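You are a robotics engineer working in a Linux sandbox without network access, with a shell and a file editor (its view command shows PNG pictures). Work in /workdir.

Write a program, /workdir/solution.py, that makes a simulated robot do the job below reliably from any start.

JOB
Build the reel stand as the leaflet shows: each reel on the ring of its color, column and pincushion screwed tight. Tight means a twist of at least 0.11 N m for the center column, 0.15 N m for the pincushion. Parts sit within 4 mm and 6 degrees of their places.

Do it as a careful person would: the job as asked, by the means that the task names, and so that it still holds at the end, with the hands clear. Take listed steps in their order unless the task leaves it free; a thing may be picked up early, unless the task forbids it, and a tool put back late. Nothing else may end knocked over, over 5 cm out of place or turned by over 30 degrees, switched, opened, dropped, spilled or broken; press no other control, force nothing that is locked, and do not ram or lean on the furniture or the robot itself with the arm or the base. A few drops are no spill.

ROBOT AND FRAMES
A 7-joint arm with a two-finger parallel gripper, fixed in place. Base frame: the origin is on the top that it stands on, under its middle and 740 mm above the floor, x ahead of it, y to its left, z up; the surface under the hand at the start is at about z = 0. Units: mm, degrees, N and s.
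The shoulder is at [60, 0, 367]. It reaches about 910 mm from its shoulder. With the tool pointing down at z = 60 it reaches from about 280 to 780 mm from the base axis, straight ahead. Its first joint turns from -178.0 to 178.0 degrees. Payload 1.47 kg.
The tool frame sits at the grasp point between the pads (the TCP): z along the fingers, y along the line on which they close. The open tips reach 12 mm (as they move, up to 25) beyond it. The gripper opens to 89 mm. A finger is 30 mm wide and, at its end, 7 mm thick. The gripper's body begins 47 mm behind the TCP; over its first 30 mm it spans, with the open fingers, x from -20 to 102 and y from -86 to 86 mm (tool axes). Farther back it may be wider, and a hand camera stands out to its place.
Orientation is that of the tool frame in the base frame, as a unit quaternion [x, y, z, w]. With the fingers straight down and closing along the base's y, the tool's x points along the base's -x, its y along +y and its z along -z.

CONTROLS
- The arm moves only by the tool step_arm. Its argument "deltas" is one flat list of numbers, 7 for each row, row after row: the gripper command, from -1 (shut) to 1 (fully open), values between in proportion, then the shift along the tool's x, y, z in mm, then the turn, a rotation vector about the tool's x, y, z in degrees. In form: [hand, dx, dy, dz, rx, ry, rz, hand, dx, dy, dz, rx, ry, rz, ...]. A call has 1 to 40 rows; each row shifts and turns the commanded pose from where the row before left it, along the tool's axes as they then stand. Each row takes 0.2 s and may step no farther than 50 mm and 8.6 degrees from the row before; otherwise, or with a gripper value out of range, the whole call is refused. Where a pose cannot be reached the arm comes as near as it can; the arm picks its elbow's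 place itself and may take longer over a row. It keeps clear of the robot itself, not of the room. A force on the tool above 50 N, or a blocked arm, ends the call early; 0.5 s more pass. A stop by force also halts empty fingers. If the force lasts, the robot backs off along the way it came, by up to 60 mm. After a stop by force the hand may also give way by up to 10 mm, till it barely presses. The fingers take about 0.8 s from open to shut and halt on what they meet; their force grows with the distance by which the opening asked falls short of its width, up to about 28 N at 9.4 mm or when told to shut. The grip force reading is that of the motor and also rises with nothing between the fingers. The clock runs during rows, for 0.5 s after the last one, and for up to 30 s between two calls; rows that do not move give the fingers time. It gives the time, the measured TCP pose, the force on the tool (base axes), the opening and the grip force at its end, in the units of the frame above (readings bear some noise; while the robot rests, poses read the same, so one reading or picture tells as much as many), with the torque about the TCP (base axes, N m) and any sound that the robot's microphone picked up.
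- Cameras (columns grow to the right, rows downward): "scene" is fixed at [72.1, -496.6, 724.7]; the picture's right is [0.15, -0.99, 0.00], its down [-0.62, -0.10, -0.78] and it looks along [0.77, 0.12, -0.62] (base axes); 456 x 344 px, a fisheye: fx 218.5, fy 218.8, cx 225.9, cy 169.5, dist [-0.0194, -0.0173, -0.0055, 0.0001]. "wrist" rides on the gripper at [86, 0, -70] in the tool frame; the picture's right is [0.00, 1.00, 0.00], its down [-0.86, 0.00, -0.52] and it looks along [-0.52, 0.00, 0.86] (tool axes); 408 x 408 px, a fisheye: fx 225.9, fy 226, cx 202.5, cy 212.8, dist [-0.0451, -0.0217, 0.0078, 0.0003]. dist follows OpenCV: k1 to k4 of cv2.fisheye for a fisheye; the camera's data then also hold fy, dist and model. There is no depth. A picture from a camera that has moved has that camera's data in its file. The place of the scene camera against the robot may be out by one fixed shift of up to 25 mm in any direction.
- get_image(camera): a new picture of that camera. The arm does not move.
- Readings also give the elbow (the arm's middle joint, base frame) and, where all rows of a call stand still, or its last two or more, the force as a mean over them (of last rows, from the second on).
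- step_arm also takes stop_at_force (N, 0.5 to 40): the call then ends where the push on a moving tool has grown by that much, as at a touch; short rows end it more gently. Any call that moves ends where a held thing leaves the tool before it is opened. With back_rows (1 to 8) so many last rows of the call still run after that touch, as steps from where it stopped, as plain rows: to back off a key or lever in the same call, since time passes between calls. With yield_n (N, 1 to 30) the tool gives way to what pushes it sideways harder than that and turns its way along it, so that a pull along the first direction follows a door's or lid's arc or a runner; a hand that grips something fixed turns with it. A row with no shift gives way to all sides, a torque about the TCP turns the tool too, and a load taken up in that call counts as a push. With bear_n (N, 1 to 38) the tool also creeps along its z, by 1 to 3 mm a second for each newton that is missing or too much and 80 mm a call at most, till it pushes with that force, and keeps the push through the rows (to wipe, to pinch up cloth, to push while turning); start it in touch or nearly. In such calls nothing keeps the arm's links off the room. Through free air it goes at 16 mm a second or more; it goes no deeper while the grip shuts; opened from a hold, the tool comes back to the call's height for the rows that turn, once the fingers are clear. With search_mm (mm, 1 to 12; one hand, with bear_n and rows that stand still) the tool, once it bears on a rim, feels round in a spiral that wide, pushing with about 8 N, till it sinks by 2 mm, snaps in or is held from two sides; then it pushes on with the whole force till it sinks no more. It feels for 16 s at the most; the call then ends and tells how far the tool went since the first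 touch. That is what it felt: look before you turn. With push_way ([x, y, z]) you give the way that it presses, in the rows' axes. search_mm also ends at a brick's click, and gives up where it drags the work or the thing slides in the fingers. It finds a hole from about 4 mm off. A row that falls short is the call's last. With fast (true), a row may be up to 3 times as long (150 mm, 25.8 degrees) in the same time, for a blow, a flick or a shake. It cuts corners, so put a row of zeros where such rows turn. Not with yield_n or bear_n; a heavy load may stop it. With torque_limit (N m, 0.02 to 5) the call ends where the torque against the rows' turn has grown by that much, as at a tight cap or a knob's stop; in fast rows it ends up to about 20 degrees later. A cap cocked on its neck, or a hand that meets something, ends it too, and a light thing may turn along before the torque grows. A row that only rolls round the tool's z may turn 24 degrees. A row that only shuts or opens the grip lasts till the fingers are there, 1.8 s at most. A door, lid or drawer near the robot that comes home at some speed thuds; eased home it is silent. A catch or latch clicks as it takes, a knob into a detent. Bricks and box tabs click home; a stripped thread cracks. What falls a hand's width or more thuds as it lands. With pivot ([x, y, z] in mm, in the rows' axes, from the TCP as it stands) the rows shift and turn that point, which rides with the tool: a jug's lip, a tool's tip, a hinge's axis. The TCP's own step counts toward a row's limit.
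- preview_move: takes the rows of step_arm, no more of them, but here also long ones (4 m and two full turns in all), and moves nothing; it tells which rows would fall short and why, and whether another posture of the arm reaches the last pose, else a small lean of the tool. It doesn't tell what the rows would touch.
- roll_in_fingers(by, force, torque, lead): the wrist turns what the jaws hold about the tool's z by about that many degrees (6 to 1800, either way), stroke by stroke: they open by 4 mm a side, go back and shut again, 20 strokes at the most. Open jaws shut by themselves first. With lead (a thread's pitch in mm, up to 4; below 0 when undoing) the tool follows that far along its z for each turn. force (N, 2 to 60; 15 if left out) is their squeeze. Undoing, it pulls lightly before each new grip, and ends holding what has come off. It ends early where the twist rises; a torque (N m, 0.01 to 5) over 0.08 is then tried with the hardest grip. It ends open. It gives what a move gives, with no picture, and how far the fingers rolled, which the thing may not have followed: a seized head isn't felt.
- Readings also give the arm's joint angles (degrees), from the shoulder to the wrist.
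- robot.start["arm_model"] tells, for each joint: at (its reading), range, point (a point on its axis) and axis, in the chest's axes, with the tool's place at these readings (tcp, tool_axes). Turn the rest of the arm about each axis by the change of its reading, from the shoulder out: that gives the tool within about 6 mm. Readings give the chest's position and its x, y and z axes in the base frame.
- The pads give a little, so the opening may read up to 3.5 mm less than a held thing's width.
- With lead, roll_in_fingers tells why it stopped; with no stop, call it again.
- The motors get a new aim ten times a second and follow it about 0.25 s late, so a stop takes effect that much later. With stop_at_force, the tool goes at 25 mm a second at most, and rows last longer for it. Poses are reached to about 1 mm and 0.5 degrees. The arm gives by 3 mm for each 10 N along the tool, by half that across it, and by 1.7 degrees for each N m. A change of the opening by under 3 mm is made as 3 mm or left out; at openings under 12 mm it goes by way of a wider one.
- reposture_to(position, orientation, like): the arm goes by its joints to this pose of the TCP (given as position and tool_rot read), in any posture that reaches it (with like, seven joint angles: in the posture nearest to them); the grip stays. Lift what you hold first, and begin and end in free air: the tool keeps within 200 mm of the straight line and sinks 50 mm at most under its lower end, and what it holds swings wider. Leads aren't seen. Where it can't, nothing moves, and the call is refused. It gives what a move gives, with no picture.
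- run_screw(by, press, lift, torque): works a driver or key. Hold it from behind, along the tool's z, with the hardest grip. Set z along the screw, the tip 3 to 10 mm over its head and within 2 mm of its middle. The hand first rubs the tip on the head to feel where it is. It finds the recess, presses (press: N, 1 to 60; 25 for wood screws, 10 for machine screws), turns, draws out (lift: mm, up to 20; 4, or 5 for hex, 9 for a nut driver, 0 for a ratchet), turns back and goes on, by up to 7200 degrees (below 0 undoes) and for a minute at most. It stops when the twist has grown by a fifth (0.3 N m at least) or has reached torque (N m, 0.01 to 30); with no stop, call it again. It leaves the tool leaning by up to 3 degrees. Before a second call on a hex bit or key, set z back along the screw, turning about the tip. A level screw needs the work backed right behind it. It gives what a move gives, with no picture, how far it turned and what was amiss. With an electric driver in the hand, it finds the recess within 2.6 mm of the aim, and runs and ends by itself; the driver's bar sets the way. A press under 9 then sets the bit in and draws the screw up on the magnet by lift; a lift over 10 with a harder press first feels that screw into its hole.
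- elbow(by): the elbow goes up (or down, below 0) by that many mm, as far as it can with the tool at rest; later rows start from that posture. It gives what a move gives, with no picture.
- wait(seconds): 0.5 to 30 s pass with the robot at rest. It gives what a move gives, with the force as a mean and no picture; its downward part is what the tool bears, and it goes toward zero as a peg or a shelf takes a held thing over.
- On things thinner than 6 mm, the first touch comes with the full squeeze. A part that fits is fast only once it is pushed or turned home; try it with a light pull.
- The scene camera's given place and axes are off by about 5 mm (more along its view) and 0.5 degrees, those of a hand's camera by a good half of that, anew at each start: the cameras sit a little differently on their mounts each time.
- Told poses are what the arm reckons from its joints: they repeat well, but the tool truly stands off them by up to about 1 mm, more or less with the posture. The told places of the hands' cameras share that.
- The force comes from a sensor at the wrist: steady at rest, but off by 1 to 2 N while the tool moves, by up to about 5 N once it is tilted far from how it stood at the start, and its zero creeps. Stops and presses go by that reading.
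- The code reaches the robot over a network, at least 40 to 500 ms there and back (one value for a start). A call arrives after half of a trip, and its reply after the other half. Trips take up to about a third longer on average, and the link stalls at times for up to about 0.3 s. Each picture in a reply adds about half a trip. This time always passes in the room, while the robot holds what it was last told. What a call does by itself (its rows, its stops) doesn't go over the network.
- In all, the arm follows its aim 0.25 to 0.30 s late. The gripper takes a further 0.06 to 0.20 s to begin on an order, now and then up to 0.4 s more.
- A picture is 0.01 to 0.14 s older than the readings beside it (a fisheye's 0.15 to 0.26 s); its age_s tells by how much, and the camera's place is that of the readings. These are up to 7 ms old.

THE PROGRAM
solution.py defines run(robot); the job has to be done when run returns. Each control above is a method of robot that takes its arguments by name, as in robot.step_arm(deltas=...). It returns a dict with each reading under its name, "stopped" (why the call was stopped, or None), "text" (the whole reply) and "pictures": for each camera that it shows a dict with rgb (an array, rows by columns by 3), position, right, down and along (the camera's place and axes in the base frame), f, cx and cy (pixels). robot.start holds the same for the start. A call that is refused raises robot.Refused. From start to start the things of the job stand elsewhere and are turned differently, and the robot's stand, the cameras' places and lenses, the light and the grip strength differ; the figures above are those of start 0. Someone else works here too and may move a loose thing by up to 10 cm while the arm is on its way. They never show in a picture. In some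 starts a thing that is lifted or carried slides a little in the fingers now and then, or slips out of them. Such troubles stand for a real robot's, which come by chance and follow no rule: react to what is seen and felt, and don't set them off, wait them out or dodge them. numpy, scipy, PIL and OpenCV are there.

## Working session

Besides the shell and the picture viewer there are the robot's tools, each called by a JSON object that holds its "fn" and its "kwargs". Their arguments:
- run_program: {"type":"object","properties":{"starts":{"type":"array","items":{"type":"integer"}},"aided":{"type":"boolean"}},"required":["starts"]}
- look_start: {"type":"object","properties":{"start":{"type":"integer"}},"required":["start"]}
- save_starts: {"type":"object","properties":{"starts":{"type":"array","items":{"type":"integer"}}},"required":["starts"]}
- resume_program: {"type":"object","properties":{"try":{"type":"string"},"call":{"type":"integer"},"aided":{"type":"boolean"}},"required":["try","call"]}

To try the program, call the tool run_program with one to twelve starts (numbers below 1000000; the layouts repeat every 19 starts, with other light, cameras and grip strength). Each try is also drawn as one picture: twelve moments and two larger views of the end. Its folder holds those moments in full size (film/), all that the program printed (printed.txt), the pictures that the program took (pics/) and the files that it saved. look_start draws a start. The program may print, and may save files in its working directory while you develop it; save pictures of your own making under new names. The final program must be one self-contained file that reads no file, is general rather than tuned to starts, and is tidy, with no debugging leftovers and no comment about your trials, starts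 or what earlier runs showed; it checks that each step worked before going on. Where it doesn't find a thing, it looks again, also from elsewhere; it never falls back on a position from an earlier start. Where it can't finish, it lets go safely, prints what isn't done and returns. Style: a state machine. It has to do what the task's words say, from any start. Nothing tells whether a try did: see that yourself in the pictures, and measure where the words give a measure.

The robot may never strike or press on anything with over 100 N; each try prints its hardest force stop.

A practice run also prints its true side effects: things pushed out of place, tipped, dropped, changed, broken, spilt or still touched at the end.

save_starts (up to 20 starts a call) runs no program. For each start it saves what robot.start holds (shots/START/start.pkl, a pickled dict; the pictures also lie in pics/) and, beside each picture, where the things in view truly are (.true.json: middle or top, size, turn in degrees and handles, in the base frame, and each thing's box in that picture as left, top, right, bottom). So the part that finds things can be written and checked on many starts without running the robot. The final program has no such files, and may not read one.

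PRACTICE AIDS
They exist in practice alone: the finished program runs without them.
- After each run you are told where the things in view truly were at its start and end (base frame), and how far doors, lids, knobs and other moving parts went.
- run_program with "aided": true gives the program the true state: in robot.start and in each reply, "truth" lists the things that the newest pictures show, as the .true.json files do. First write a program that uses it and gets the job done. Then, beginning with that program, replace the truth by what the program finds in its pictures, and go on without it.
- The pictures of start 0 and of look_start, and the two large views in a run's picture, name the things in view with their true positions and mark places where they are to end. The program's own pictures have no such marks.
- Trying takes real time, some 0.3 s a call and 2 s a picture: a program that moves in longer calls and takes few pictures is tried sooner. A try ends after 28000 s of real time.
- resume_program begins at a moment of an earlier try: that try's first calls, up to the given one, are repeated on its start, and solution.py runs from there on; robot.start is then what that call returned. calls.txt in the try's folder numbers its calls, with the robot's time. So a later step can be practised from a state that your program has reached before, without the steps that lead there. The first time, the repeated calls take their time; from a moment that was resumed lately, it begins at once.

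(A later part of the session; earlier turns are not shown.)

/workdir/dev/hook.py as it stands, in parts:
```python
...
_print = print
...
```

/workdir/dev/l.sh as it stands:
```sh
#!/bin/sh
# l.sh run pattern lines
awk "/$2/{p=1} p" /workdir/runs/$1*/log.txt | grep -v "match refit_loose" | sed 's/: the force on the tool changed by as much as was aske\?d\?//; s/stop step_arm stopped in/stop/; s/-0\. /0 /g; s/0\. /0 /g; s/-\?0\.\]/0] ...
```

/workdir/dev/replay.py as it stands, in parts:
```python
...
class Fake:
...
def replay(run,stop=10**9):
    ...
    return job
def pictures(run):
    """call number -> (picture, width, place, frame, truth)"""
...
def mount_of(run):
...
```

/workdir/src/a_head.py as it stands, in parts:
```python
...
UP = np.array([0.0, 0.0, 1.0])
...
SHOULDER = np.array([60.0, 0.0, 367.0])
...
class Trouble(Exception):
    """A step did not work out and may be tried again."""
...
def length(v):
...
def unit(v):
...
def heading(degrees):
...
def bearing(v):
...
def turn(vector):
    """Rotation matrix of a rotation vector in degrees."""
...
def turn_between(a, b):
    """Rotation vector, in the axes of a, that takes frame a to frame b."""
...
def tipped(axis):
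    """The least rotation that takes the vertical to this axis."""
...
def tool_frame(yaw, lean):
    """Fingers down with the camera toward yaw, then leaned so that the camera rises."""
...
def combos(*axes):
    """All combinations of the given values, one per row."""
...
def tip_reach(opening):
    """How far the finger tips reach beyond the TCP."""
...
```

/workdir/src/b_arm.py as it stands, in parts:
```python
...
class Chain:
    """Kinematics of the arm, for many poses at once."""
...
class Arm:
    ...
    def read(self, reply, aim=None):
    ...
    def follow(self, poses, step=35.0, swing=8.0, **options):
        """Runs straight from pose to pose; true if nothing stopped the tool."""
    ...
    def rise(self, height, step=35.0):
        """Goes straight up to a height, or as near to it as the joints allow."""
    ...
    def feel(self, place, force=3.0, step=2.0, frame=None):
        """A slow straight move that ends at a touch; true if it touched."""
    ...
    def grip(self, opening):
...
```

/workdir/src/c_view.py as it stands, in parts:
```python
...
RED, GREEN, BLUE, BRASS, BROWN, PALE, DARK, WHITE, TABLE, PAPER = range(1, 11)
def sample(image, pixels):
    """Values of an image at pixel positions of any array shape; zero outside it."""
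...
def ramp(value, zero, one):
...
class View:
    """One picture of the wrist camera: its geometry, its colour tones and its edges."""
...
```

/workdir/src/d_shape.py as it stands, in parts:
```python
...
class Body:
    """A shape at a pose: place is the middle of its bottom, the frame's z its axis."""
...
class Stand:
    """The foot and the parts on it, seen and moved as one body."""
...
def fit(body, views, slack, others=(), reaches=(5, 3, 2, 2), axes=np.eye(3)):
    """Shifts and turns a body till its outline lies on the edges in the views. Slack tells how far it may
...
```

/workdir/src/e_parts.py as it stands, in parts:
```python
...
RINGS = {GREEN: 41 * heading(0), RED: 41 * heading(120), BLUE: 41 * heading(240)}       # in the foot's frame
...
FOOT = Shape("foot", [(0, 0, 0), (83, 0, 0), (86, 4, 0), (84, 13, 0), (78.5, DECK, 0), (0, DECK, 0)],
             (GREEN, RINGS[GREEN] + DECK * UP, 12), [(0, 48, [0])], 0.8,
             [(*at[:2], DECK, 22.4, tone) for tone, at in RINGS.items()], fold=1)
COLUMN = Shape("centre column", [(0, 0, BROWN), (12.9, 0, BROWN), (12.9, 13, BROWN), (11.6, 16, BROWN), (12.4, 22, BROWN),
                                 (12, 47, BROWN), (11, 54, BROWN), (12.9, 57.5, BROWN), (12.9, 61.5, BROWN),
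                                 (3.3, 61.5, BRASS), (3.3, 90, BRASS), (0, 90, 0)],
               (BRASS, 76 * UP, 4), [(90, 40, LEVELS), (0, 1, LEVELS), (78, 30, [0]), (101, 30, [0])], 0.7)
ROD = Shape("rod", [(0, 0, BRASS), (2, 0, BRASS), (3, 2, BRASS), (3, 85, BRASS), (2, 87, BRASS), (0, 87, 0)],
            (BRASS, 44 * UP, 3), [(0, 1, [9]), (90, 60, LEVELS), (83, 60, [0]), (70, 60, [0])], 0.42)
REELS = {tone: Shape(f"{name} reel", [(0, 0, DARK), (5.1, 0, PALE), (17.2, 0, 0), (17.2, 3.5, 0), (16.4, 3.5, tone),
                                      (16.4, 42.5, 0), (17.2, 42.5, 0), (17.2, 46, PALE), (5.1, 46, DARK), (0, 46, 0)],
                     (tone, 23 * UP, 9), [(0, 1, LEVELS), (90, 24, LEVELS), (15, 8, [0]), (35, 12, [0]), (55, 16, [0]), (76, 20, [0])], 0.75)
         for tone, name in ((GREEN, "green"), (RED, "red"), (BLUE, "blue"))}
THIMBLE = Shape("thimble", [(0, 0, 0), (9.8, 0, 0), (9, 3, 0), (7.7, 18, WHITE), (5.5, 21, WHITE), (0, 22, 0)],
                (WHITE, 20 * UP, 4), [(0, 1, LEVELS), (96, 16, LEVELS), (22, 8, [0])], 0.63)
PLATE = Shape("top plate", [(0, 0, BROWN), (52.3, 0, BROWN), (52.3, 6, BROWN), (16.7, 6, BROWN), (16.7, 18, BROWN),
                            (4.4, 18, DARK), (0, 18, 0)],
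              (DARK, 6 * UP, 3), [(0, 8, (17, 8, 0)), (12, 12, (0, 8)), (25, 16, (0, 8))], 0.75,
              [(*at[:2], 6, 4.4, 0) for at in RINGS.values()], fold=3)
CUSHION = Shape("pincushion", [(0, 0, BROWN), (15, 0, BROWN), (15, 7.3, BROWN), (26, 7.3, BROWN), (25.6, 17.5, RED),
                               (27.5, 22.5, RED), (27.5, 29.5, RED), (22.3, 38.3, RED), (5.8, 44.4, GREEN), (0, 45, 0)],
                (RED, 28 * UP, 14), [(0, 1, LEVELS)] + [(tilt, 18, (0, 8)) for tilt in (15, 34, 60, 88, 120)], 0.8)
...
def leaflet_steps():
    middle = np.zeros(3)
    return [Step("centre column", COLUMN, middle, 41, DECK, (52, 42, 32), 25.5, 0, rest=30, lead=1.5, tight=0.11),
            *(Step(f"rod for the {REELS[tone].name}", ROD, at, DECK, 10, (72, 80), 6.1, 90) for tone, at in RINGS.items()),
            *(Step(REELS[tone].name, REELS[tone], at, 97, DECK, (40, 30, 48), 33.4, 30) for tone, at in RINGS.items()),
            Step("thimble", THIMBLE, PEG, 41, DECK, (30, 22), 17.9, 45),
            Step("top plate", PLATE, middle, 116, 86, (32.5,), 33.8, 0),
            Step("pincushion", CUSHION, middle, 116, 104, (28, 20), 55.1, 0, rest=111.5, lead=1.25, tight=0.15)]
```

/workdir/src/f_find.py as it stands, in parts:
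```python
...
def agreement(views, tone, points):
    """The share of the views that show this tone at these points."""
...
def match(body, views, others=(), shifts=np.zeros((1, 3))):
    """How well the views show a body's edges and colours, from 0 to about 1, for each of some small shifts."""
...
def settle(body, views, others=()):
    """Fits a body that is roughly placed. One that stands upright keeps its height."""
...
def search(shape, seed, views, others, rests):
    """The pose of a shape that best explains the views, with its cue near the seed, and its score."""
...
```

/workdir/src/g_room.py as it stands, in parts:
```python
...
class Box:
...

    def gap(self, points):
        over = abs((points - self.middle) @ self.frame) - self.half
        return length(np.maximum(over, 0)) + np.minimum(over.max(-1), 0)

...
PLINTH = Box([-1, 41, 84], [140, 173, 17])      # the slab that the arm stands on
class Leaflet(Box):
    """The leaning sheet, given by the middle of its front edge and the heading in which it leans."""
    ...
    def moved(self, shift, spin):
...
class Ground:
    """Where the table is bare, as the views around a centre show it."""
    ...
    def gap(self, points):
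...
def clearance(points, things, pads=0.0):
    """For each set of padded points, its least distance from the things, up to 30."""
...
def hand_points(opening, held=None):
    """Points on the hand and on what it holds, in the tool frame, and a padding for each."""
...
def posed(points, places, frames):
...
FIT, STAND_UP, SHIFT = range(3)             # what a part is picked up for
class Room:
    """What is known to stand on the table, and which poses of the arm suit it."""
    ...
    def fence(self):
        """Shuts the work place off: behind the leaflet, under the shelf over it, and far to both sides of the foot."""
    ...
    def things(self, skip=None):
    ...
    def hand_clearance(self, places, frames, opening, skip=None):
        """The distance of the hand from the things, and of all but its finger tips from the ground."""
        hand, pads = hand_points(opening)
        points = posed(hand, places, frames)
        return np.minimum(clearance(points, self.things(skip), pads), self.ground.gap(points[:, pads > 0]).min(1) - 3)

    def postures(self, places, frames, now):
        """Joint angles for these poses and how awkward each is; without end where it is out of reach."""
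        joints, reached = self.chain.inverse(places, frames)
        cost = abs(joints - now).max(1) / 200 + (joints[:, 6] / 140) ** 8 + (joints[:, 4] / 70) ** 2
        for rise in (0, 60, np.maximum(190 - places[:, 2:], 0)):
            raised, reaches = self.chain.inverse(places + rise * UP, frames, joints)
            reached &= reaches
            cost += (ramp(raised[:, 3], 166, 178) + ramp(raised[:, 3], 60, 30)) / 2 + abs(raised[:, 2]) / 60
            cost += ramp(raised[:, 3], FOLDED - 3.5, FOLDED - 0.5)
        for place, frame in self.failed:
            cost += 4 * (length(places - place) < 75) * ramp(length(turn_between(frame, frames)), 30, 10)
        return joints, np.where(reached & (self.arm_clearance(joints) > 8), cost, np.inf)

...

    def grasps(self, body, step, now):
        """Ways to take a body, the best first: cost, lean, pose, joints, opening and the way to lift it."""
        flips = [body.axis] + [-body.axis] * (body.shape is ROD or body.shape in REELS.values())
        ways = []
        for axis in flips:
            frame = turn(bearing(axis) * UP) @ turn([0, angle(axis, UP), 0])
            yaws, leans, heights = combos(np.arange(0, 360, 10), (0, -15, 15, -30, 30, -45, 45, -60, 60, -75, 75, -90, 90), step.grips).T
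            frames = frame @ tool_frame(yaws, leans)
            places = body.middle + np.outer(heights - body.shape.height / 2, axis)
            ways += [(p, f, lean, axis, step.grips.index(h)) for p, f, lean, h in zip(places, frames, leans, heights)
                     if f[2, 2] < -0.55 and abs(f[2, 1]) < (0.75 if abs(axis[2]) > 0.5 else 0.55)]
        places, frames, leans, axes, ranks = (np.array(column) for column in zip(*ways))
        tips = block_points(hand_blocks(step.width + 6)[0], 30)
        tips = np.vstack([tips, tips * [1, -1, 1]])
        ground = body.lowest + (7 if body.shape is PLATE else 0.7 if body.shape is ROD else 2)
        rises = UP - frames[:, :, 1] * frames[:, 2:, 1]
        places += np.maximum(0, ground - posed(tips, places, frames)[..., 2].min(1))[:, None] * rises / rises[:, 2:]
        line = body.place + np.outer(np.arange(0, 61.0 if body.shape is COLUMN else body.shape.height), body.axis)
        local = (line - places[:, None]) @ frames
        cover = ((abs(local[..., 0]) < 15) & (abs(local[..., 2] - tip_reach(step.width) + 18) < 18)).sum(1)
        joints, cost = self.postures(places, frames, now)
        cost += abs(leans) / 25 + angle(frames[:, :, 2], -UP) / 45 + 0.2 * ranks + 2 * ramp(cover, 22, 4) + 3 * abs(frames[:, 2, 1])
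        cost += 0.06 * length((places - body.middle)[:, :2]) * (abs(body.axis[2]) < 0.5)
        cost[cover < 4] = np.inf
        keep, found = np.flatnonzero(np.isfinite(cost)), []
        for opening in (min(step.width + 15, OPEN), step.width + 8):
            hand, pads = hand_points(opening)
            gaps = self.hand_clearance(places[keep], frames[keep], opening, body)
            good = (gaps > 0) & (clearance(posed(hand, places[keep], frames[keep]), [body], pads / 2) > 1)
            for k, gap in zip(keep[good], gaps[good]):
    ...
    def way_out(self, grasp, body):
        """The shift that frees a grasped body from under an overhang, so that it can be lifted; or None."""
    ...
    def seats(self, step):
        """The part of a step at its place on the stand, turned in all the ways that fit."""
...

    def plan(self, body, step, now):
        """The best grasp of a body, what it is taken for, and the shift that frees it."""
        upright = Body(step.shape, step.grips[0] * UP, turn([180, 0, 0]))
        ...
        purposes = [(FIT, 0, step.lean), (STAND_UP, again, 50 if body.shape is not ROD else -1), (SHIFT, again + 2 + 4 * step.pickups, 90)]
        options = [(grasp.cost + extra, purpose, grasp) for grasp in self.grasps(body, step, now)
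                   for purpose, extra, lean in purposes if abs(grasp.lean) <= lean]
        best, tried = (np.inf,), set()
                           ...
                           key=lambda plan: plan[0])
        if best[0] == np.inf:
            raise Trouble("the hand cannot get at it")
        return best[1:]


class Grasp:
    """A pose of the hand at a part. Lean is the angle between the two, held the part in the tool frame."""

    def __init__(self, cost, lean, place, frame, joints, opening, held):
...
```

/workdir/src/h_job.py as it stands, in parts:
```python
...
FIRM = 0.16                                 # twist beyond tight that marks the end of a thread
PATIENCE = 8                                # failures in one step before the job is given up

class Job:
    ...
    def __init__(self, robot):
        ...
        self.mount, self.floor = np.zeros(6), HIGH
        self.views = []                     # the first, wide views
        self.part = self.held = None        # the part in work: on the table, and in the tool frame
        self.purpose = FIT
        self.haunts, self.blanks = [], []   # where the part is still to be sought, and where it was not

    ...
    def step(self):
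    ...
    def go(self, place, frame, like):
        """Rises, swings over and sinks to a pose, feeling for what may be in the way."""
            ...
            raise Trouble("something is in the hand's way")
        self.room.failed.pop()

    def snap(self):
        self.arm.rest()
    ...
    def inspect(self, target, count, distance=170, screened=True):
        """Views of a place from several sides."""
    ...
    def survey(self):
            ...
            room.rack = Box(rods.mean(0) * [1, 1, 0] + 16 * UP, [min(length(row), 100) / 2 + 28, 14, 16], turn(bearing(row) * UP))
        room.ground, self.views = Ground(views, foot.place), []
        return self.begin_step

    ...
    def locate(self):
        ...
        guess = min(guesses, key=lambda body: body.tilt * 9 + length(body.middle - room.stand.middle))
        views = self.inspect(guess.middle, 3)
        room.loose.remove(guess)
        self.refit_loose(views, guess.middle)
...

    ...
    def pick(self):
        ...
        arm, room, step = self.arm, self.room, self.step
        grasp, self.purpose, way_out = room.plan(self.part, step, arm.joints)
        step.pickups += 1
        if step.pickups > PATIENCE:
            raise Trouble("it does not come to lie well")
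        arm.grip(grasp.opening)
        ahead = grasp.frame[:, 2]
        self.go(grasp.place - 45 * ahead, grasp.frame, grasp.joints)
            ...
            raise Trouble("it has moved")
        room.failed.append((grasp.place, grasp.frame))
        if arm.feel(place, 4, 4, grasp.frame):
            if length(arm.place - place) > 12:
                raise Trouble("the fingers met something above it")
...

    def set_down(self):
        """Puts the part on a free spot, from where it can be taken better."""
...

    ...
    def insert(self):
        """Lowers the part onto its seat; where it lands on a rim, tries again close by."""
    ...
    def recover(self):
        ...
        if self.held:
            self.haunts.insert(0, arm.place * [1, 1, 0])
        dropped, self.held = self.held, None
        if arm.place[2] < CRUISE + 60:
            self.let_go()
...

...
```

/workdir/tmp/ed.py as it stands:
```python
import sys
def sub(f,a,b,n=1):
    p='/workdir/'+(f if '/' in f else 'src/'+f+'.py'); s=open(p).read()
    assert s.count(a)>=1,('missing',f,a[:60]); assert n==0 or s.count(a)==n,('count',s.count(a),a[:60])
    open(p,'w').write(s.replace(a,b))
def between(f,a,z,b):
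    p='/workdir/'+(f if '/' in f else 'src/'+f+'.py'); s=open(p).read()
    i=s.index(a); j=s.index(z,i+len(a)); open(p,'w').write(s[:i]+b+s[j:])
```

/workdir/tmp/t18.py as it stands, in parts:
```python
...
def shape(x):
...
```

```bash
cd /workdir/tmp && export OMP_NUM_THREADS=1 OPENBLAS_NUM_THREADS=1 && sed -i "s#'src/'+f+'.py'#'src/'+f.removesuffix('.py')+'.py'#" ed.py && python e40.py && cat > e41.py <<'E'
from ed import *
sub('g_room','''    def gap(self, points):
        return points[..., 2] - 12 * (1 - sample(self.bare, (points - self.corner)[..., 1::-1] / 10))
''','''    def height(self, points):
        """The height that the ground may have under these points."""
        return 12 * (1 - sample(self.bare, (points - self.corner)[..., 1::-1] / 10))
''')
sub('g_room','''        points = posed(hand, places, frames)
        return np.minimum(clearance(points, self.things(skip), pads), self.ground.gap(points[:, pads > 0]).min(1) - 3)
''','''        points = posed(hand, places, frames)
        above = (points[..., 2] - self.ground.height(points))[:, pads > 0].min(1)
        return np.minimum(clearance(points, self.things(skip), pads), above - 3)
''')
sub('g_room','''            cost += 4 * (length(places - place) < 75) * ramp(length(turn_between(frame, frames)), 30, 10)
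''','''            cost += np.interp(length(places - place), [10, 25, 70, 80], [8, 4, 4, 0]) * ramp(length(turn_between(frame, frames)), 30, 10)
''')
sub('g_room','''    def grasps(self, body, step, now):''','''    def grasps(self, body, step, views, now):''')
sub('g_room','''        cost[cover < 4] = np.inf
''','''        prints = posed(hand_points(step.width + 15)[0], places, frames)
        low = prints[..., 2] < 8
        doubt = np.zeros(low.shape)
        doubt[low] = ramp(agreement(views, TABLE, prints[low] * [1, 1, 0] + 4 * UP), 0.5, 0.2)
        cost += (8 if body.shape is ROD else 1) * doubt.max(1)
        cost[cover < 4] = np.inf
''')
sub('g_room','''    def plan(self, body, step, now):
        """The best grasp of a body, what it is taken for, and the shift that frees it."""''','''    def plan(self, body, step, views, now):
        """The best grasp of a body, what it is taken for, and the shift that frees it; or None."""''')
sub('g_room','self.grasps(body, step, now)','self.grasps(body, step, views, now)')
sub('g_room','''        if best[0] == np.inf:
            raise Trouble("the hand cannot get at it")
        return best[1:]
''','''        return best[1:] if best[0] < np.inf else None

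    def tug(self, body, now):
        """How to drag a body toward the open with the shut finger tips on its top: the hand's pose and joints, and the shift."""
        plumb = body.middle + np.outer(np.arange(0, body.reach, 0.5), UP)
        crest = plumb[body.gap(plumb) < 0.3].max(0, initial=-np.inf)
        ways, spins, leans = combos(np.arange(0, 360, 20), np.arange(0, 360, 45), (0, -20, 20, -40, 40)).T
        frames, shifts = tool_frame(ways + spins, leans), 26 * heading(ways)
        places = crest - (frames @ [0, 0, tip_reach(0)] + 15 * np.sign(frames[:, 2:, 0].round(2)) * -frames[:, :, 0])
        rims = body.place + body.shape.rims[::7, 0] @ body.frame.T + shifts[:, None]
        room = np.min([thing.gap(rims) for thing in self.things(body)], 0).clip(max=40) - 1.5 * self.ground.height(rims)
        gaps = np.minimum(*(self.hand_clearance(at, frames, 0, body) for at in (places, places + shifts)))
        joints, cost = self.postures(places, frames, now)
        cost += abs(leans) / 8 + abs(heading(spins)[:, 1]) + 2 * ramp(gaps, 10, 0) - (room.mean(1) + room.min(1)) / 4
        k = np.where(gaps > 0, cost, np.inf).argmin()
        if gaps[k] <= 0 or cost[k] == np.inf or body.shape is ROD and body.tilt < 10:
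            raise Trouble("the hand cannot get at it")
        return places[k], frames[k], joints[k], shifts[k]
''')
sub('e_parts','(72, 80), 6.1','(72, 80, 58, 44), 6.1')
sub('h_job','PATIENCE = 8 ','PATIENCE = 10')
sub('h_job','''        self.views = []                     # the first, wide views
''','''        self.views = []                     # the views that the next state builds on
''')
sub('h_job','''        self.purpose = FIT
        self.haunts''','''        self.purpose, self.misses = FIT, 0  # what it is picked up for, and how often the fingers did not get it
        self.haunts''')
sub('h_job','''        views = self.inspect(guess.middle, 3)
''','''        views = self.views = self.inspect(guess.middle, 3)
''')
sub('h_job','''        room.ground, self.views = Ground(views, foot.place), []
''','''        room.ground = Ground(views, foot.place)
''')
sub('h_job','''        grasp, self.purpose, way_out = room.plan(self.part, step, arm.joints)
        step.pickups += 1
        if step.pickups > PATIENCE:
            raise Trouble("it does not come to lie well")
        arm.grip(grasp.opening)
''','''        plan = room.plan(self.part, step, self.views, arm.joints) if self.misses < 2 else None
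        step.pickups += 1
        if step.pickups > PATIENCE:
            raise Trouble("it does not come to lie well")
        if not plan:
            return self.drag
        grasp, self.purpose, way_out = plan
        arm.grip(grasp.opening)
''')
sub('h_job','''        room.failed.append((grasp.place, grasp.frame))
''','''        room.failed.append((grasp.place, grasp.frame))
        self.misses += 1
''')
sub('h_job','''        room.failed.pop()
        if way_out.any():''','''        room.failed.pop()
        self.misses = 0
        if way_out.any():''')
sub('h_job','''    def set_down(self):''','''    def drag(self):
        """Draws a part that the fingers cannot get round toward the open, with their shut tips on its top."""
        arm, self.misses = self.arm, 0
        place, frame, joints, shift = self.room.tug(self.part, arm.joints)
        arm.grip(0)
        self.go(place + 25 * UP, frame, joints)
        if arm.feel(place - 6 * UP, 2.5, 1.5) and arm.place[2] < place[2] + 6:
            arm.follow([(arm.place + shift, frame)], 2.0, bear_n=4, push_way=(-UP @ frame).tolist())
        arm.rise(arm.place[2] + 40, 10)
        return self.locate

    def set_down(self):''')
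sub('h_job','''            self.haunts.insert(0, arm.place * [1, 1, 0])
''','''            self.haunts.insert(0, arm.place * [1, 1, 0])
            step.pickups = 0
''')
E
python e41.py; cat > ../dev/bench.py <<'E'
exec(open('/workdir/dev/replay.py').read())
SH={s.name:s for s in [FOOT,COLUMN,ROD,THIMBLE,PLATE,CUSHION,*REELS.values()]}
def load(name):
    d=pickle.load(open(f'/workdir/dev/rooms/{name}.pkl','rb')); B=lambda t:Body(SH[t[0]],t[1],t[2])
    r=Room(Chain(d['model']),d['cam']); r.stand=Stand([B(t) for t in d['stand']]); r.loose=[B(t) for t in d['loose']]
    r.leaflet=Leaflet(*d['leaflet']); r.rack=d['rack'] and Box(*d['rack']); r.ground=Ground.__new__(Ground); r.ground.__dict__.update(d['ground']); r.fence()
    return r,d
def views_of(run,a,b,mount): return [View(p[0],p[1],mount) for k,p in pictures(run).items() if a<=k<=b][-3:]
E
cat > t34.py <<'E'
exec(open('/workdir/dev/bench.py').read())
import time
for name,a,b in [('026_start14',103,114),('026_start17',362,372)]:
    r,d=load(f'{name}_{b}'); V=views_of(name,a,b,d['mount']); step=leaflet_steps()[-d['left']]; body=r.loose[-1]
    for k in range(3):
        t=time.time(); p=r.plan(body,step,V,d['joints']); t=time.time()-t
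        if p: g=p[0]; _print('plan',round(g.cost,1),g.lean,g.place,g.frame[:,2].round(2).tolist(),g.opening,p[1:],g.held.place,round(t,1)); r.failed.append((g.place,g.frame))
        else:
            t=time.time(); q=r.tug(body,d['joints']); _print('tug',q[0],q[1].round(2).tolist(),q[2],q[3],round(time.time()-t,1)); r.loose.remove(body); body=body.moved(q[3]/2); r.loose.append(body)
E
python t34.py
```

```text
tug [398.2  10.3  49.2] [[-0.91, 0.42, 0.0], [0.42, 0.91, 0.0], [0.0, 0.0, -1.0]] [   1.6   19.     0.1  154.2   -0.2    6.8 -153.1] [-24.4  -8.9   0. ] 1.9
plan 10.7 -75.0 [382.4   8.8  33.2] [0.17, 0.26, -0.95] 40.5 (2, array([0., 0., 0.])) [35.2  0.  30.7] 1.4
plan 10.3 60.0 [377.3  -1.2  36.8] [0.29, 0.5, -0.81] 40.5 (2, array([0., 0., 0.])) [-32.2  -0.   48. ] 1.0
plan 8.0 -90.0 [474.3  75.   25.4] [-0.0, 0.0, -1.0] 14.1 (2, array([0., 0., 0.])) [44.   0.  22.6] 1.2
plan 8.6 60.0 [488.3  69.7  29.5] [-0.47, 0.18, -0.87] 21.1 (0, array([0., 0., 0.])) [-36.8   0.   52.2] 1.2
plan 13.3 -45.0 [488.3  69.7  28.7] [-0.66, 0.25, -0.71] 21.1 (0, array([0., 0., 0.])) [22.7 -0.  59.3] 0.9
```

```bash
cd /workdir/tmp && export OMP_NUM_THREADS=1 OPENBLAS_NUM_THREADS=1 && cat > t35.py <<'E'
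exec(open('/workdir/dev/bench.py').read())
import collections
rng=np.random.default_rng(int(sys.argv[1])); names=[os.path.basename(f)[:-4] for f in sorted(glob.glob('/workdir/dev/rooms/*.pkl')) if f.count('_')==1]
C=collections.Counter(); bad=[]
for it in range(int(sys.argv[2])):
    name=names[rng.integers(len(names))]; r,d=load(name); steps=leaflet_steps(); n=rng.integers(10); foot=r.stand.foot
    for s in steps[:n]:
        r.loose.remove([b for b in r.loose if b.shape is s.shape][0]); r.stand=Stand(r.stand.parts+[r.seats(s)[0].moved((s.home-s.rest)*UP)])
    step=steps[n]; b0=[b for b in r.loose if b.shape is step.shape][0]; r.loose.remove(b0)
    tilt={'top plate':0,'pincushion':rng.choice([0,34,120]),'thimble':rng.choice([0,96,96])}.get(step.shape.name,90)
    fr=turn(rng.uniform(0,360)*UP)@turn([0,tilt,0])
    def at(p):
        b=Body(step.shape,[0,0,0],fr); b=b.moved(p*[1,1,0]-b.middle*[1,1,0]-b.lowest*UP); return b.moved(8*UP*(r.ground.height(b.middle)>6))
    def free(b):
        pts=b.place+np.vstack([b.shape.rims[:,0],np.outer(np.arange(0,b.shape.height,3),UP)])@b.frame.T
        return min(t.gap(pts).min() for t in r.things())>0
    for _ in range(100):
        p=b0.middle+(foot.middle-b0.middle)*rng.choice([0,rng.uniform()])+rng.normal(0,25,3)
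        if free(at(p)): break
    way=heading(rng.uniform(0,360))
    for k in range(int(rng.uniform(0,70))):
        if not free(at(p+2*way)): break
        p=p+2*way
    body=at(p); r.loose.append(body); res=''; p0=body.middle
    for k in range(5):
        pl=r.plan(body,step,[],d['joints'])
        if pl: res+='FUS'[pl[1]]; break
        try: q=r.tug(body,d['joints'])
        except Trouble: res+='X'; break
        res+='d'; r.loose.remove(body); body=body.moved(q[3]*0.6); r.loose.append(body)
    C[step.shape.name[-4:]+':'+res]+=1
    if res[-1] in 'Xd':
        g={(t.shape.name if hasattr(t,'shape') else 'plinth' if t is PLINTH else 'leaf' if t is r.leaflet else 'rack' if t is r.rack else 'wall'):round(t.gap(p0)) for t in r.things(body)}
        _print(name,step.name,res,p0.round(),tilt,{k:v for k,v in g.items() if v<75})
_print(sorted(C.items()))
E
(timeout 560 python t35.py 1 150 > o1.txt 2>&1 &  timeout 560 python t35.py 2 150 > o2.txt 2>&1; wait); cat o1.txt o2.txt | cut -c1-900
```

```text
026_start17 thimble X [147. -80.  11.] 0 {'plinth': 57}
019_start35 thimble X [165.   1.   9.] 96 {'plinth': 64}
021_start9 rod for the blue reel X [ 635. -311.   11.] 90 {'rack': 5, 'red reel': 66, 'blue reel': 9}
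026_start14 top plate X [113. -58.  17.] 0 {'plinth': 50}
021_start9 pincushion ddddd [ 227. -273.   27.] 120 {'foot': 23, 'rod': 66, 'blue reel': 52}
020_start8 rod for the red reel X [ 602. -312.   11.] 90 {'rack': 9, 'rod': 53}
024_start2 pincushion X [ 133. -143.   35.] 120 {'plinth': 34}
024_start2 pincushion X [136. -13.  27.] 34 {'plinth': 40}
[('hion:F', 4), ('hion:S', 4), ('hion:U', 1), ('hion:X', 2), ('hion:dS', 1), ('hion:ddS', 1), ('hion:ddddd', 1), ('late:F', 14), ('late:U', 3), ('late:X', 1), ('lumn:S', 8), ('lumn:U', 1), ('lumn:dS', 2), ('mble:F', 3), ('mble:S', 3), ('mble:X', 2), ('mble:ddF', 1), ('mble:ddS', 2), ('mble:dddS', 1), ('reel:S', 37), ('reel:U', 11), ('reel:dS', 1), ('rod:F', 17), ('rod:S', 24), ('rod:X', 2), ('rod:dF', 1), ('rod:dS', 1), ('rod:ddF', 1)]
020_start19 rod for the blue reel X [ 319. -103.   11.] 90 {'rack': 3, 'red reel': 48}
020_start1 rod for the red reel X [637. 199.  11.] 90 {'rack': 6, 'rod': 68}
026_start11 rod for the red reel X [530. 178.  11.] 90 {'rack': 17, 'rod': 48, 'red reel': 3}
024_start13 rod for the green reel X [ 442. -339.   11.] 90 {'foot': 1}
026_start10 rod for the red reel X [ 640. -284.   11.] 90 {'rack': 32, 'rod': 47, 'blue reel': 8}
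021_start5 thimble X [  43. -117.   11.] 0 {'plinth': 56}
024_start2 rod for the green reel X [545. 154.  11.] 90 {'rack': 5, 'blue reel': 40}
021_start7 thimble ddddd [ 166. -163.   17.] 96 {'plinth': 65, 'top plate': 15}
026_start10 red reel X [ 899. -321.   25.] 90 {}
026_start14 thimble ddddd [192. -18.  17.] 96 {'plinth': 73, 'top plate': 16}
026_start10 rod for the green reel X [ 467. -289.    3.] 90 {'rack': 70, 'foot': 2}
[('hion:F', 5), ('hion:S', 6), ('hion:U', 2), ('late:F', 13), ('late:U', 6), ('lumn:S', 12), ('lumn:U', 1), ('mble:F', 3), ('mble:S', 4), ('mble:U', 1), ('mble:X', 1), ('mble:ddS', 1), ('mble:ddddd', 2), ('reel:S', 35), ('reel:U', 6), ('reel:X', 1), ('rod:F', 12), ('rod:S', 30), ('rod:X', 7), ('rod:dF', 1), ('rod:ddS', 1)]
```

```bash
cd /workdir/tmp && export OMP_NUM_THREADS=1 OPENBLAS_NUM_THREADS=1 && cat > e42.py <<'E'
from ed import *
between('g_room','    def tug(self, body, now):','\n\nclass Grasp','''    def presses(self, body, now):
        """Poses of the shut hand with its tips on top of a body, their joints, and how awkward each is."""
        lying, crests = body.tilt > 60, []
        for along in (0, -0.3, 0.3) if lying else (0,):
            plumb = body.middle + along * body.shape.height * body.axis + np.outer(np.arange(0, body.reach, 0.5), UP)
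            crests.append(plumb[body.gap(plumb) < 0.5][-1])
        which, yaws, leans, sides = combos(range(len(crests)), np.arange(0, 360, 20), (0, -20, 20, -40, 40, -60, 60), (0, -4, 4)).T
        frames, touch = tool_frame(yaws, leans), np.c_[-15 * np.sign(leans), sides, tip_reach(0) + 0 * sides]
        places = np.array(crests)[which.astype(int)] - (frames @ touch[..., None])[..., 0]
        joints, cost = self.postures(places, frames, now)
        gaps = self.hand_clearance(places, frames, 0, body)
        cost += abs(leans) / 15 + abs(sides) / 4 + (which > 0) + 2 * ramp(gaps, 8, 0)
        keep = (gaps > 0) & np.isfinite(cost)
        return places[keep], frames[keep], joints[keep], cost[keep]

    def tug(self, body, now):
        """The press and the shift that best drag a body into the open. One that lies rolls by half of a sideways shift."""
        places, frames, joints, cost = self.presses(body, now)
        spans, ways = combos((26, 40, 60), np.arange(0, 360, 20) + bearing(body.axis)).T
        shifts = spans[:, None] * heading(ways)
        rolls = (shifts - np.outer(shifts @ body.axis, body.axis)) * (body.tilt > 60)
        rims = body.place + body.shape.rims[::7, 0] @ body.frame.T + (shifts - rolls / 2)[:, None]
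        room = np.min([thing.gap(rims) for thing in self.things(body)], 0).clip(max=40) - 1.5 * self.ground.height(rims)
        room += 60 * ramp(length((rims - SHOULDER)[..., :2]), 100, 300)
        cost = cost[:, None] + abs(frames[:, :, 1] @ rolls.T) / 10 + spans / 30 - (room.mean(1) + room.min(1)) / 4
        cost += 100 * (length(rolls) > 27)
        for k, j in zip(*np.unravel_index(cost.argsort(axis=None)[:300], cost.shape)):
            way = places[k] + np.outer((0.3, 0.6, 1), shifts[j])
            if self.hand_clearance(way, frames[[k] * 3], 0, body).min() > 0:
                return places[k], frames[k], joints[k], shifts[j]
        raise Trouble("the hand cannot get at it")
''')
sub('g_room','if f[2, 2] < -0.55 and','if f[2, 2] < -0.3 and')
sub('h_job','''        if not plan:
            return self.drag
''','''        if not plan:
            return self.drag
''')
sub('h_job','''        place, frame, joints, shift = self.room.tug(self.part, arm.joints)
''','''        if self.part.shape is ROD and self.part.tilt < 10:
            raise Trouble("the hand cannot get at it")
        place, frame, joints, shift = self.room.tug(self.part, arm.joints)
''')
E
python e42.py; sed -i 's/body=body.moved(q\[3\]\*0.6)/body=body.moved(q[3]-0.5*(q[3]-(q[3]@body.axis)*body.axis)*(body.tilt>60)*[1,1,0])/' t35.py; python t34.py | head -1
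(timeout 560 python t35.py 1 150 > o1.txt 2>&1 &  timeout 560 python t35.py 2 150 > o2.txt 2>&1; wait); cat o1.txt o2.txt | cut -c1-900
```

```text
tug [398.2  10.3  49.7] [[-0.77, 0.64, 0.0], [0.64, 0.77, 0.0], [0.0, 0.0, -1.0]] [   1.6   18.9    0.1  154.3   -0.2    6.9 -138.1] [-0.3 60.   0. ] 1.6
026_start17 thimble X [147. -80.  11.] 0 {'plinth': 57}
019_start35 thimble ddddd [165.   1.   9.] 96 {'plinth': 64}
026_start14 top plate X [113. -58.  17.] 0 {'plinth': 50}
024_start2 pincushion X [136. -13.  27.] 34 {'plinth': 40}
[('hion:F', 4), ('hion:S', 4), ('hion:U', 1), ('hion:X', 1), ('hion:dS', 2), ('hion:ddS', 1), ('hion:dddS', 1), ('late:F', 14), ('late:U', 3), ('late:X', 1), ('lumn:S', 8), ('lumn:U', 1), ('lumn:dS', 1), ('lumn:ddS', 1), ('mble:F', 3), ('mble:S', 3), ('mble:X', 1), ('mble:dF', 1), ('mble:dS', 3), ('mble:ddddd', 1), ('reel:F', 9), ('reel:S', 33), ('reel:U', 6), ('reel:dS', 1), ('rod:F', 17), ('rod:S', 24), ('rod:dF', 2), ('rod:dS', 1), ('rod:ddF', 1), ('rod:ddS', 1)]
020_start1 rod for the red reel X [637. 199.  11.] 90 {'rack': 6, 'rod': 68}
026_start10 rod for the red reel dX [ 640. -284.   11.] 90 {'rack': 32, 'rod': 47, 'blue reel': 8}
021_start5 thimble X [  43. -117.   11.] 0 {'plinth': 56}
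026_start10 red reel X [ 899. -321.   25.] 90 {}
026_start14 thimble ddX [192. -18.  17.] 96 {'plinth': 73, 'top plate': 16}
[('hion:F', 5), ('hion:S', 6), ('hion:U', 2), ('late:F', 13), ('late:U', 6), ('lumn:S', 12), ('lumn:U', 1), ('mble:F', 3), ('mble:S', 4), ('mble:U', 1), ('mble:X', 1), ('mble:dF', 1), ('mble:dS', 1), ('mble:ddX', 1), ('reel:F', 6), ('reel:S', 31), ('reel:U', 4), ('reel:X', 1), ('rod:F', 12), ('rod:S', 30), ('rod:X', 1), ('rod:dF', 5), ('rod:dX', 1), ('rod:ddS', 2)]
```

```bash
cd /workdir/tmp && export OMP_NUM_THREADS=1 OPENBLAS_NUM_THREADS=1 && cat > e43.py <<'E'
from ed import *
sub('g_room','''.clip(max=40) - 1.5 * self.ground.height(rims)
        room += 60 * ramp(length((rims - SHOULDER)[..., :2]), 100, 300)
''','''.clip(max=30)
        room += 50 * ramp(length((rims - SHOULDER)[..., :2]), 100, 240) - self.ground.height(rims) * 4 / body.shape.radius
''')
sub('g_room','(room.mean(1) + room.min(1)) / 4','(room.mean(1) + room.min(1)) / 3')
E
python e43.py;  python t34.py | head -2
(timeout 560 python t35.py 3 150 > o1.txt 2>&1 &  timeout 560 python t35.py 2 150 > o2.txt 2>&1; wait); cat o1.txt o2.txt | cut -c1-900
```

```text
tug [398.2  10.3  49.7] [[-0.77, 0.64, 0.0], [0.64, 0.77, 0.0], [0.0, 0.0, -1.0]] [   1.6   18.9    0.1  154.3   -0.2    6.9 -138.1] [-25.6   4.4   0. ] 1.8
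plan 10.4 -75.0 [381.8  15.4  33.2] [0.17, 0.26, -0.95] 40.5 (2, array([0., 0., 0.])) [35.2  0.  30.7] 1.6
021_start9 pincushion X [ 134. -119.   22.] 0 {'plinth': 44}
026_start11 rod for the green reel X [601. 179.  11.] 90 {'rack': 4, 'green reel': 57, 'red reel': 73}
026_start11 thimble X [  48. -128.    9.] 96 {'plinth': 58}
[('hion:F', 4), ('hion:S', 2), ('hion:U', 2), ('hion:X', 1), ('hion:dS', 1), ('late:F', 11), ('late:U', 6), ('lumn:S', 13), ('lumn:U', 1), ('lumn:dS', 2), ('mble:F', 3), ('mble:S', 1), ('mble:X', 1), ('mble:dF', 5), ('mble:dS', 1), ('reel:F', 8), ('reel:S', 37), ('reel:U', 5), ('rod:F', 15), ('rod:S', 25), ('rod:X', 1), ('rod:dF', 2), ('rod:dS', 1), ('rod:ddF', 1), ('rod:ddS', 1)]
020_start1 rod for the red reel X [637. 199.  11.] 90 {'rack': 6, 'rod': 68}
026_start10 rod for the red reel dX [ 640. -284.   11.] 90 {'rack': 32, 'rod': 47, 'blue reel': 8}
021_start5 thimble X [  43. -117.   11.] 0 {'plinth': 56}
026_start10 red reel X [ 899. -321.   25.] 90 {}
[('hion:F', 5), ('hion:S', 6), ('hion:U', 2), ('late:F', 13), ('late:U', 6), ('lumn:S', 12), ('lumn:U', 1), ('mble:F', 3), ('mble:S', 4), ('mble:U', 1), ('mble:X', 1), ('mble:dF', 1), ('mble:dS', 1), ('mble:ddddS', 1), ('reel:F', 6), ('reel:S', 31), ('reel:U', 4), ('reel:X', 1), ('rod:F', 12), ('rod:S', 30), ('rod:X', 1), ('rod:dF', 4), ('rod:dS', 1), ('rod:dX', 1), ('rod:ddS', 2)]
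```

```bash
cd /workdir/tmp && export OMP_NUM_THREADS=1 OPENBLAS_NUM_THREADS=1 && cat t20.py t27.py; for r in 026_start10 026_start15 026_start11 026_start12; do echo $r; python t20.py $r | cut -c1-700; python t27.py $r | cut -c1-300; done
```

```text
exec(open('/workdir/dev/replay.py').read())
import re
for d in sys.argv[1:] or ['020_start19','020_start6','020_start8','021_start5','021_start7','021_start9']:
  for f in sorted(glob.glob(f'/workdir/runs/{d}*/log.txt')):
    run=f.split('/')[-2]; L=open(f).read(); m=re.search(r'\[(\d+) \d+s\] check top plate',L)
    if not m: continue
    n0=int(m.group(1)); fk=Fake(run); n=0; out=[]
    for name,r in fk.rec:
        if isinstance(r,str): continue
        n+=1
        if n>n0 and r.get('pictures'):
            T={t['name']:t for t in r['truth']}
            if 'top plate' in T and 'stand foot' in T: out.append((round((T['top plate']['yaw']-T['stand foot']['yaw']+60)%120-60),round(T['stand foot']['yaw']),T.get('center column',{}).get('yaw')))
    _print(run,[o for k,o in enumerate(out) if k==0 or o!=out[k-1]],re.findall(r'with (\S+) N m',L))
exec(open('/workdir/dev/replay.py').read())
import re
for d in sys.argv[1:]:
  for f in sorted(glob.glob(f'/workdir/runs/{d}*/log.txt')):
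    run=f.split('/')[-2]; L=open(f).read(); rec=[r for _,r in Fake(run).rec if not isinstance(r,str)]
    for m in re.finditer(r'\[(\d+) \d+s\] tighten (\w+)[^\[]*(?:\[[^\]s]*\][^\[]*)*\[(\d+) \d+s\]',L):
        _print(run,m.group(2)[:4],*[f"{r['wrist_torque'][2]*100:.0f}" for r in rec[int(m.group(1))-1:int(m.group(3))-2] if 'wrist_torque' in r])
026_start10
026_start10 [(-4, 180, -38.0), (-4, 180, -39.0)] ['0.27', '0.41']
026_start10 cent 0 0 0 0 2 -2 18 15 20 20 21 19 19 27 1
026_start10 pinc -2 -2 -2 -1 -2 -1 15 16 18 18 17 18 40 -2
026_start15
026_start15 [(1, -90, 158.0)] ['0.22', '0.48']
026_start15 cent 1 0 1 0 1 0 16 16 17 17 17 17 14 13 16 19 19 19 18 20 19 20 23 23 21 21 0 0 -1 -1 -1 16 13 15 16 17 20 22 23 22 21 19 16 14 13 15 17 19 21 23 24 0 0 0 -4 -4 22 21 20 18 17 13 13 16 17 18 21 22 22 20 19 19 14 13 14 15 0
026_start15 pinc 0 0 0 0 2 2 19 19 19 20 20 29 48 0
026_start11
026_start11 [(1, -135, -146.0)] ['0.32', '0.34']
026_start11 cent -1 -1 -1 -1 -6 -5 19 19 19 20 31 -1
026_start11 pinc -1 -1 -1 -1 -2 -3 17 17 21 23 25 29 33 -1
026_start12
026_start12 [(1, 180, -174.0)] ['0.30', '0.34']
026_start12 cent -1 -1 -2 -2 -2 -1 15 14 17 17 20 17 19 19 21 22 17 21 21 25 28 -2
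026_start12 pinc 1 1 1 1 2 3 22 20 20 27 30 30 35 1
```

```bash
cd /workdir/tmp && ../dev/l.sh 026_start10 "pick top plate" 26; ../dev/l.sh 026_start10 "check pincushion" 16;  for r in ../runs/02[0-6]*/; do python t20.py $(basename $r) 2>/dev/null | cut -c1-100; done | uniq | head -30
```

```text
[782 1446s] pick top plate
 part [ 97.3 -284.3 26. ] T[ 0.3 -0.3 0 ] tilt 0/0
 match pick top plate 0.92
 held [ 0.3 0 23.6] 0.20 w 33.10 purpose 0 [-75. 4. -7. 166. 2. 10 -39.]
[794 1468s] insert top plate
 inhand [0.1 0.1 0 ] [0 0 0.2] m 0.88 T[ 0.4 -0.4 -0.4] tilt 0/0
 stand [ 0.1 -0.4] 0.20 m 0.86 True T[ 0.7 -0.7 -0.4] tilt 0/0
 inhand [0.1 0 0 ] [0 0 0] m 0.88 T[ 0.1 -0.5 -0.1] tilt 0/0
 stand [0.1 0 ] -0.60 m 0.78 True T[ 0.8 -0.7 -0.4] tilt 0/0
 stop row 18 [ 380.7 -280.6 128.9] [ 0.7 -1.2 0.6] [0.23, 0.09, -0.01] 32.40
 stop row 3 [ 380.8 -279.9 129.5] [ 0.6 -1.3 0.6] [0.26, 0.09, 0.0] 32.40
 stop row 3 [ 380.7 -280.5 129.9] [ 0.9 -1.3 0.6] [0.15, 0.12, 0.0] 32.40
 stop row 4 [ 381. -280.5 129.2] [ 0.9 -1.1 0.9] [0.25, 0.13, 0.0] 32.40
 stop row 4 [ 380.9 -280 129.7] [ 0.8 -1.4 0.5] [0.22, 0.16, 0.0] 32.40
 stop row 4 [ 380.3 -280.8 129.2] [ 1.3 -0.9 0.4] [0.19, 0.14, -0.01] 32.40
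 stop row 4 [ 380.9 -280.2 128.9] [ 0.9 -1.3 -0.5] [0.22, 0.14, 0.0] 32.40
 stop row 4 [ 380 -280.2 118.6] [ 1.3 -1.4 0 ] [0.18, 0.15, -0.01] 32.40
 lower: mouth [0 0] above -0.02
 letgo [ 380.4 -280.5 87. ] [-41. 15. 0 138. 0 27. 0]
[829 1522s] check top plate
 stand [-0.6 0.8] 0.20 m 0.82 True T[ 0.2 0.1 -0.4] tilt 0/0
 match check top plate 0.61
 match check top plate 0.67
## top plate: in place, 1.1 mm and 0.1 degrees off
[837 1533s] begin_step pincushion
[837 1533s] locate pincushion
[911 1816s] check pincushion
 stand [0.2 0.5] 0.30 m 0.86 True T[ 0.1 -0.2 -0.4] tilt 0/0
 match check pincushion 0.91
## pincushion: in place, 0.4 mm and 0.5 degrees off, tightened with 0.41 N m
[919 1827s] begin_step 
[919 1827s] review 
 stand [-0.2 0 ] -0.10 m 0.82 True T[-0.1 -0.2 -0.4] tilt 0/0
 match review green reel 0.69
 match review red reel 0.73
 match review blue reel 0.73
 match review thimble 0.65
 match review top plate 0.60
 match review pincushion 0.91
[933 1847s] park 
## The reel stand is built.
cpu 100
020_start19 [(-1, -90, 35.0)] ['0.34', '0.58']
020_start6 [(0, -180, -115.0)] ['0.24', '0.48']
020_start8 [(0, 180, -92.0), (0, 180, -93.0)] ['0.23', '0.58']
021_start10 [(53, 180, 86.0), (-7, 180, 86.0), (-8, 180, 86.0), (-47, 180, 86.0), (-7, 180, 86.0), (
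021_start2 [(-1, 130, -54.0)] ['0.32']
021_start5 [(0, -135, -88.0)] ['0.31', '0.64']
021_start7 [(5, -135, -137.0), (5, -135, None), (5, -135, -137.0), (5, -135, None), (5, -135, -137.0
021_start9 [(-4, 180, -167.0), (-9, 180, -172.0)] ['0.23', '0.47']
024_start13 [(0, 180, 156.0)] ['0.30', '0.42']
024_start2 [(-1, -137, 82.0), (-5, -137, 78.0)] ['0.27', '0.43']
026_start10 [(-4, 180, -38.0), (-4, 180, -39.0)] ['0.27', '0.41']
026_start11 [(1, -135, -146.0)] ['0.32', '0.34']
026_start12 [(1, 180, -174.0)] ['0.30', '0.34']
026_start15 [(1, -90, 158.0)] ['0.22', '0.48']
```

```bash
cd /workdir/tmp && export OMP_NUM_THREADS=1 OPENBLAS_NUM_THREADS=1 && cat > t36.py <<'E'
exec(open('/workdir/dev/replay.py').read())
rec=[r for _,r in Fake(sys.argv[1]).rec if not isinstance(r,str)]
for n in range(int(sys.argv[2]),int(sys.argv[3])):
    r=rec[n-1]
    if 'position' in r: f=Rotation.from_quat(r['tool_rot']).as_matrix(); _print(n,np.array(r['position']),round(bearing(f[:,0]),1),r['wrist_torque'][2],r['width'],end='; ')
    if r.get('pictures'): _print([(t['name'][:5],t['yaw'],t['tilt']) for t in r['truth'] if t['name'] in('top plate','stand foot','brass rod')])
E
python t36.py 026_start10 796 834; grep rods ../runs/026_start10/log.txt | tail -2
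```

```text
796 [ 379.7 -280.5  188.8] -41.4 -0.01 33.1; 797 [ 380.3 -280.2  188.2] -41.4 -0.01 33.1; [('brass', 20.0, 1), ('top p', -180.0, 0), ('stand', 180.0, 0)]
799 [ 380.6 -280.7  160. ] -41.0 0.0 33.1; 800 [ 380.8 -280.9  160.5] -41.0 0.0 33.1; [('top p', -179.0, 0), ('stand', 180.0, 0)]
802 [ 380.7 -280.4  161.3] -41.4 0.0 33.1; 803 [ 380.7 -280.6  128.9] -41.4 -0.01 32.4; 804 [ 380.6 -280.3  130.7] -41.4 -0.01 32.4; 805 [ 380.2 -279.3  130.6] -39.2 0.0 32.4; 806 [ 380.8 -279.9  129.5] -39.2 0.0 32.4; 807 [ 380.8 -280.1  131.2] -39.2 -0.01 32.4; 808 [ 379.9 -281.   131.1] -44.4 0.0 32.4; 809 [ 380.7 -280.5  129.9] -44.3 0.0 32.4; 810 [ 380.5 -280.1  131.5] -44.3 0.0 32.4; 811 [ 380.4 -280.3  131.4] -36.8 0.0 32.4; 812 [ 381.  -280.5  129.2] -36.9 0.0 32.4; 813 [ 379.9 -280.9  130.9] -36.8 0.0 32.4; 814 [ 380.9 -279.4  131.4] -46.2 -0.01 32.4; 815 [ 380.9 -280.   129.7] -46.7 0.0 32.4; 816 [ 380.6 -278.8  131.3] -46.5 0.0 32.4; 817 [ 379.8 -279.3  131.2] -41.4 -0.01 32.4; 818 [ 380.3 -280.8  129.2] -41.5 -0.01 32.4; 819 [ 379.9 -280.5  131.2] -41.5 0.0 32.4; 820 [ 380.8 -280.1  131. ] -41.5 -0.01 32.4; 821 [ 380.9 -280.2  128.9] -41.5 0.0 32.4; 822 [ 380.6 -280.4  130.7] -41.5 -0.01 32.4; 823 [ 380.4 -279.5  131.2] -38.4 -0.01 32.4; 824 [ 379.9 -280.2  123. ] -38.0 0.0 32.4; 825 [ 380.  -280.2  118.6] -40.4 -0.01 32.4; 826 [ 380.1 -280.2  119.6] -40.9 0.0 32.4; 827 [ 380.3 -280.3  119.7] -40.9 -0.01 42.5; 828 [ 380.2 -280.3  119.7] -40.9 0.0 42.5; 829 [ 380.3 -280.7  168.7] -40.9 0.0 42.5; 830 [ 380.5 -280.9  168.8] -40.9 0.0 88.8; 831 [ 380.5 -280.9  168.8] -40.9 -0.01 88.8; 832 [ 370.4 -272.2  174.5] -40.0 -0.01 88.8; 833 [ 370.4 -272.2  174.4] -40.0 0.0 88.8;   rods [ 0.1 -0.2] T[ 0.2 -0.4 -0.5] tilt 0/1 [2.9 2.6] T[ 0.1 -0.6 -0.5] tilt 3/3 [ 2.1 -2.6] T[-0.3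 -0.1 -0.5] tilt 2/177
  rods [-0.4 -0.4] T[ 0.7 -0.4 -0.5] tilt 0/1 [ 2.4 -2.7] T[ 0.2 -2.9 -0.5] tilt 2/3 [ 2.  -2.8] T[ 0.  -0.3 -0.5] tilt 2/177
```

```bash
cd /workdir/tmp && export OMP_NUM_THREADS=1 OPENBLAS_NUM_THREADS=1 && cat > t37.py <<'E'
exec(open('/workdir/dev/replay.py').read())
import re
for run in ['026_start10','021_start7','021_start9','021_start10','020_start19','020_start6','020_start8','021_start5','024_start13','024_start2','026_start11','026_start12','026_start15']:
    L=open(f'/workdir/runs/{run}/log.txt').read(); n0=int(re.search(r'\[(\d+) \d+s\] check top plate',L).group(1)); P=pictures(run); mount=mount_of(run)
    ks=[k for k in P if k>n0][:2]; V=[View(P[k][0],P[k][1],mount) for k in ks]; T={t['name']:t for t in P[ks[0]][4]}
    f=T['stand foot']; foot=settle(Body(FOOT,np.array(f['centre'])*[1,1,0],turn((f['yaw']+90)*UP)),V)
    foot=max((Body(FOOT,foot.place,turn((f['yaw']+a)*UP)) for a in (0,90,180,270)),key=lambda b:match(b,V)[0])
    seat=Body(PLATE,foot.place+86*UP,foot.frame); seat=fit(seat,V,[1,1,0.7,0.5,0.5,0.01]); spins=np.arange(-10,10.1,1)
    a=[match(seat.moved(0,s*UP),V)[0] for s in spins]
    def tips(s):
        fr=turn(s*UP)@foot.frame; return Stand([Body(ROD,foot.place+foot.frame@at+10*UP,tipped(unit((seat.place-foot.place)*[1,1,0]+fr@at+80*UP-foot.frame@at))) for at in RINGS.values()])
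    tp=lambda s:np.array([seat.place*[1,1,0]+turn(s*UP)@foot.frame@at+z*UP for at in RINGS.values() for z in (93,96)])
    b=[agreement(V,BRASS,tp(s)).mean() for s in spins]
    c=[match(Stand([seat.moved(0,s*UP),*tips(s).parts]),V)[0] for s in spins]
    _print(run,round((T['top plate']['yaw']-f['yaw']+60)%120-60),'|',spins[np.argmax(a)],round(np.ptp(a),2),'|',round((np.array(b)**3@spins)/(np.array(b)**3).sum(),1),round(max(b),2),'|',spins[np.argmax(c)],round(np.ptp(c),2))
E
python t37.py
```

```text
026_start10 -4 | -4.0 0.07 | -2.1 0.66 | -3.0 0.11
021_start7 5 | 5.0 0.08 | 3.1 0.78 | 4.0 0.14
021_start9 -4 | -4.0 0.07 | -1.5 0.63 | 0.0 0.12
021_start10 53 | -7.0 0.02 | -0.3 0.58 | -5.0 0.05
020_start19 -1 | 0.0 0.09 | -0.6 0.73 | 0.0 0.19
020_start6 0 | 0.0 0.09 | 0.0 0.61 | 0.0 0.15
020_start8 0 | 0.0 0.08 | -0.1 0.68 | 0.0 0.15
021_start5 0 | 0.0 0.08 | -0.1 0.68 | 0.0 0.14
024_start13 0 | 0.0 0.09 | 0.3 0.51 | 0.0 0.14
024_start2 -1 | 0.0 0.08 | -1.4 0.7 | 0.0 0.11
026_start11 1 | 2.0 0.08 | 0.1 0.73 | 0.0 0.15
026_start12 1 | 1.0 0.08 | 0.8 0.65 | 1.0 0.15
026_start15 1 | 1.0 0.07 | 0.5 0.58 | 0.0 0.14
```

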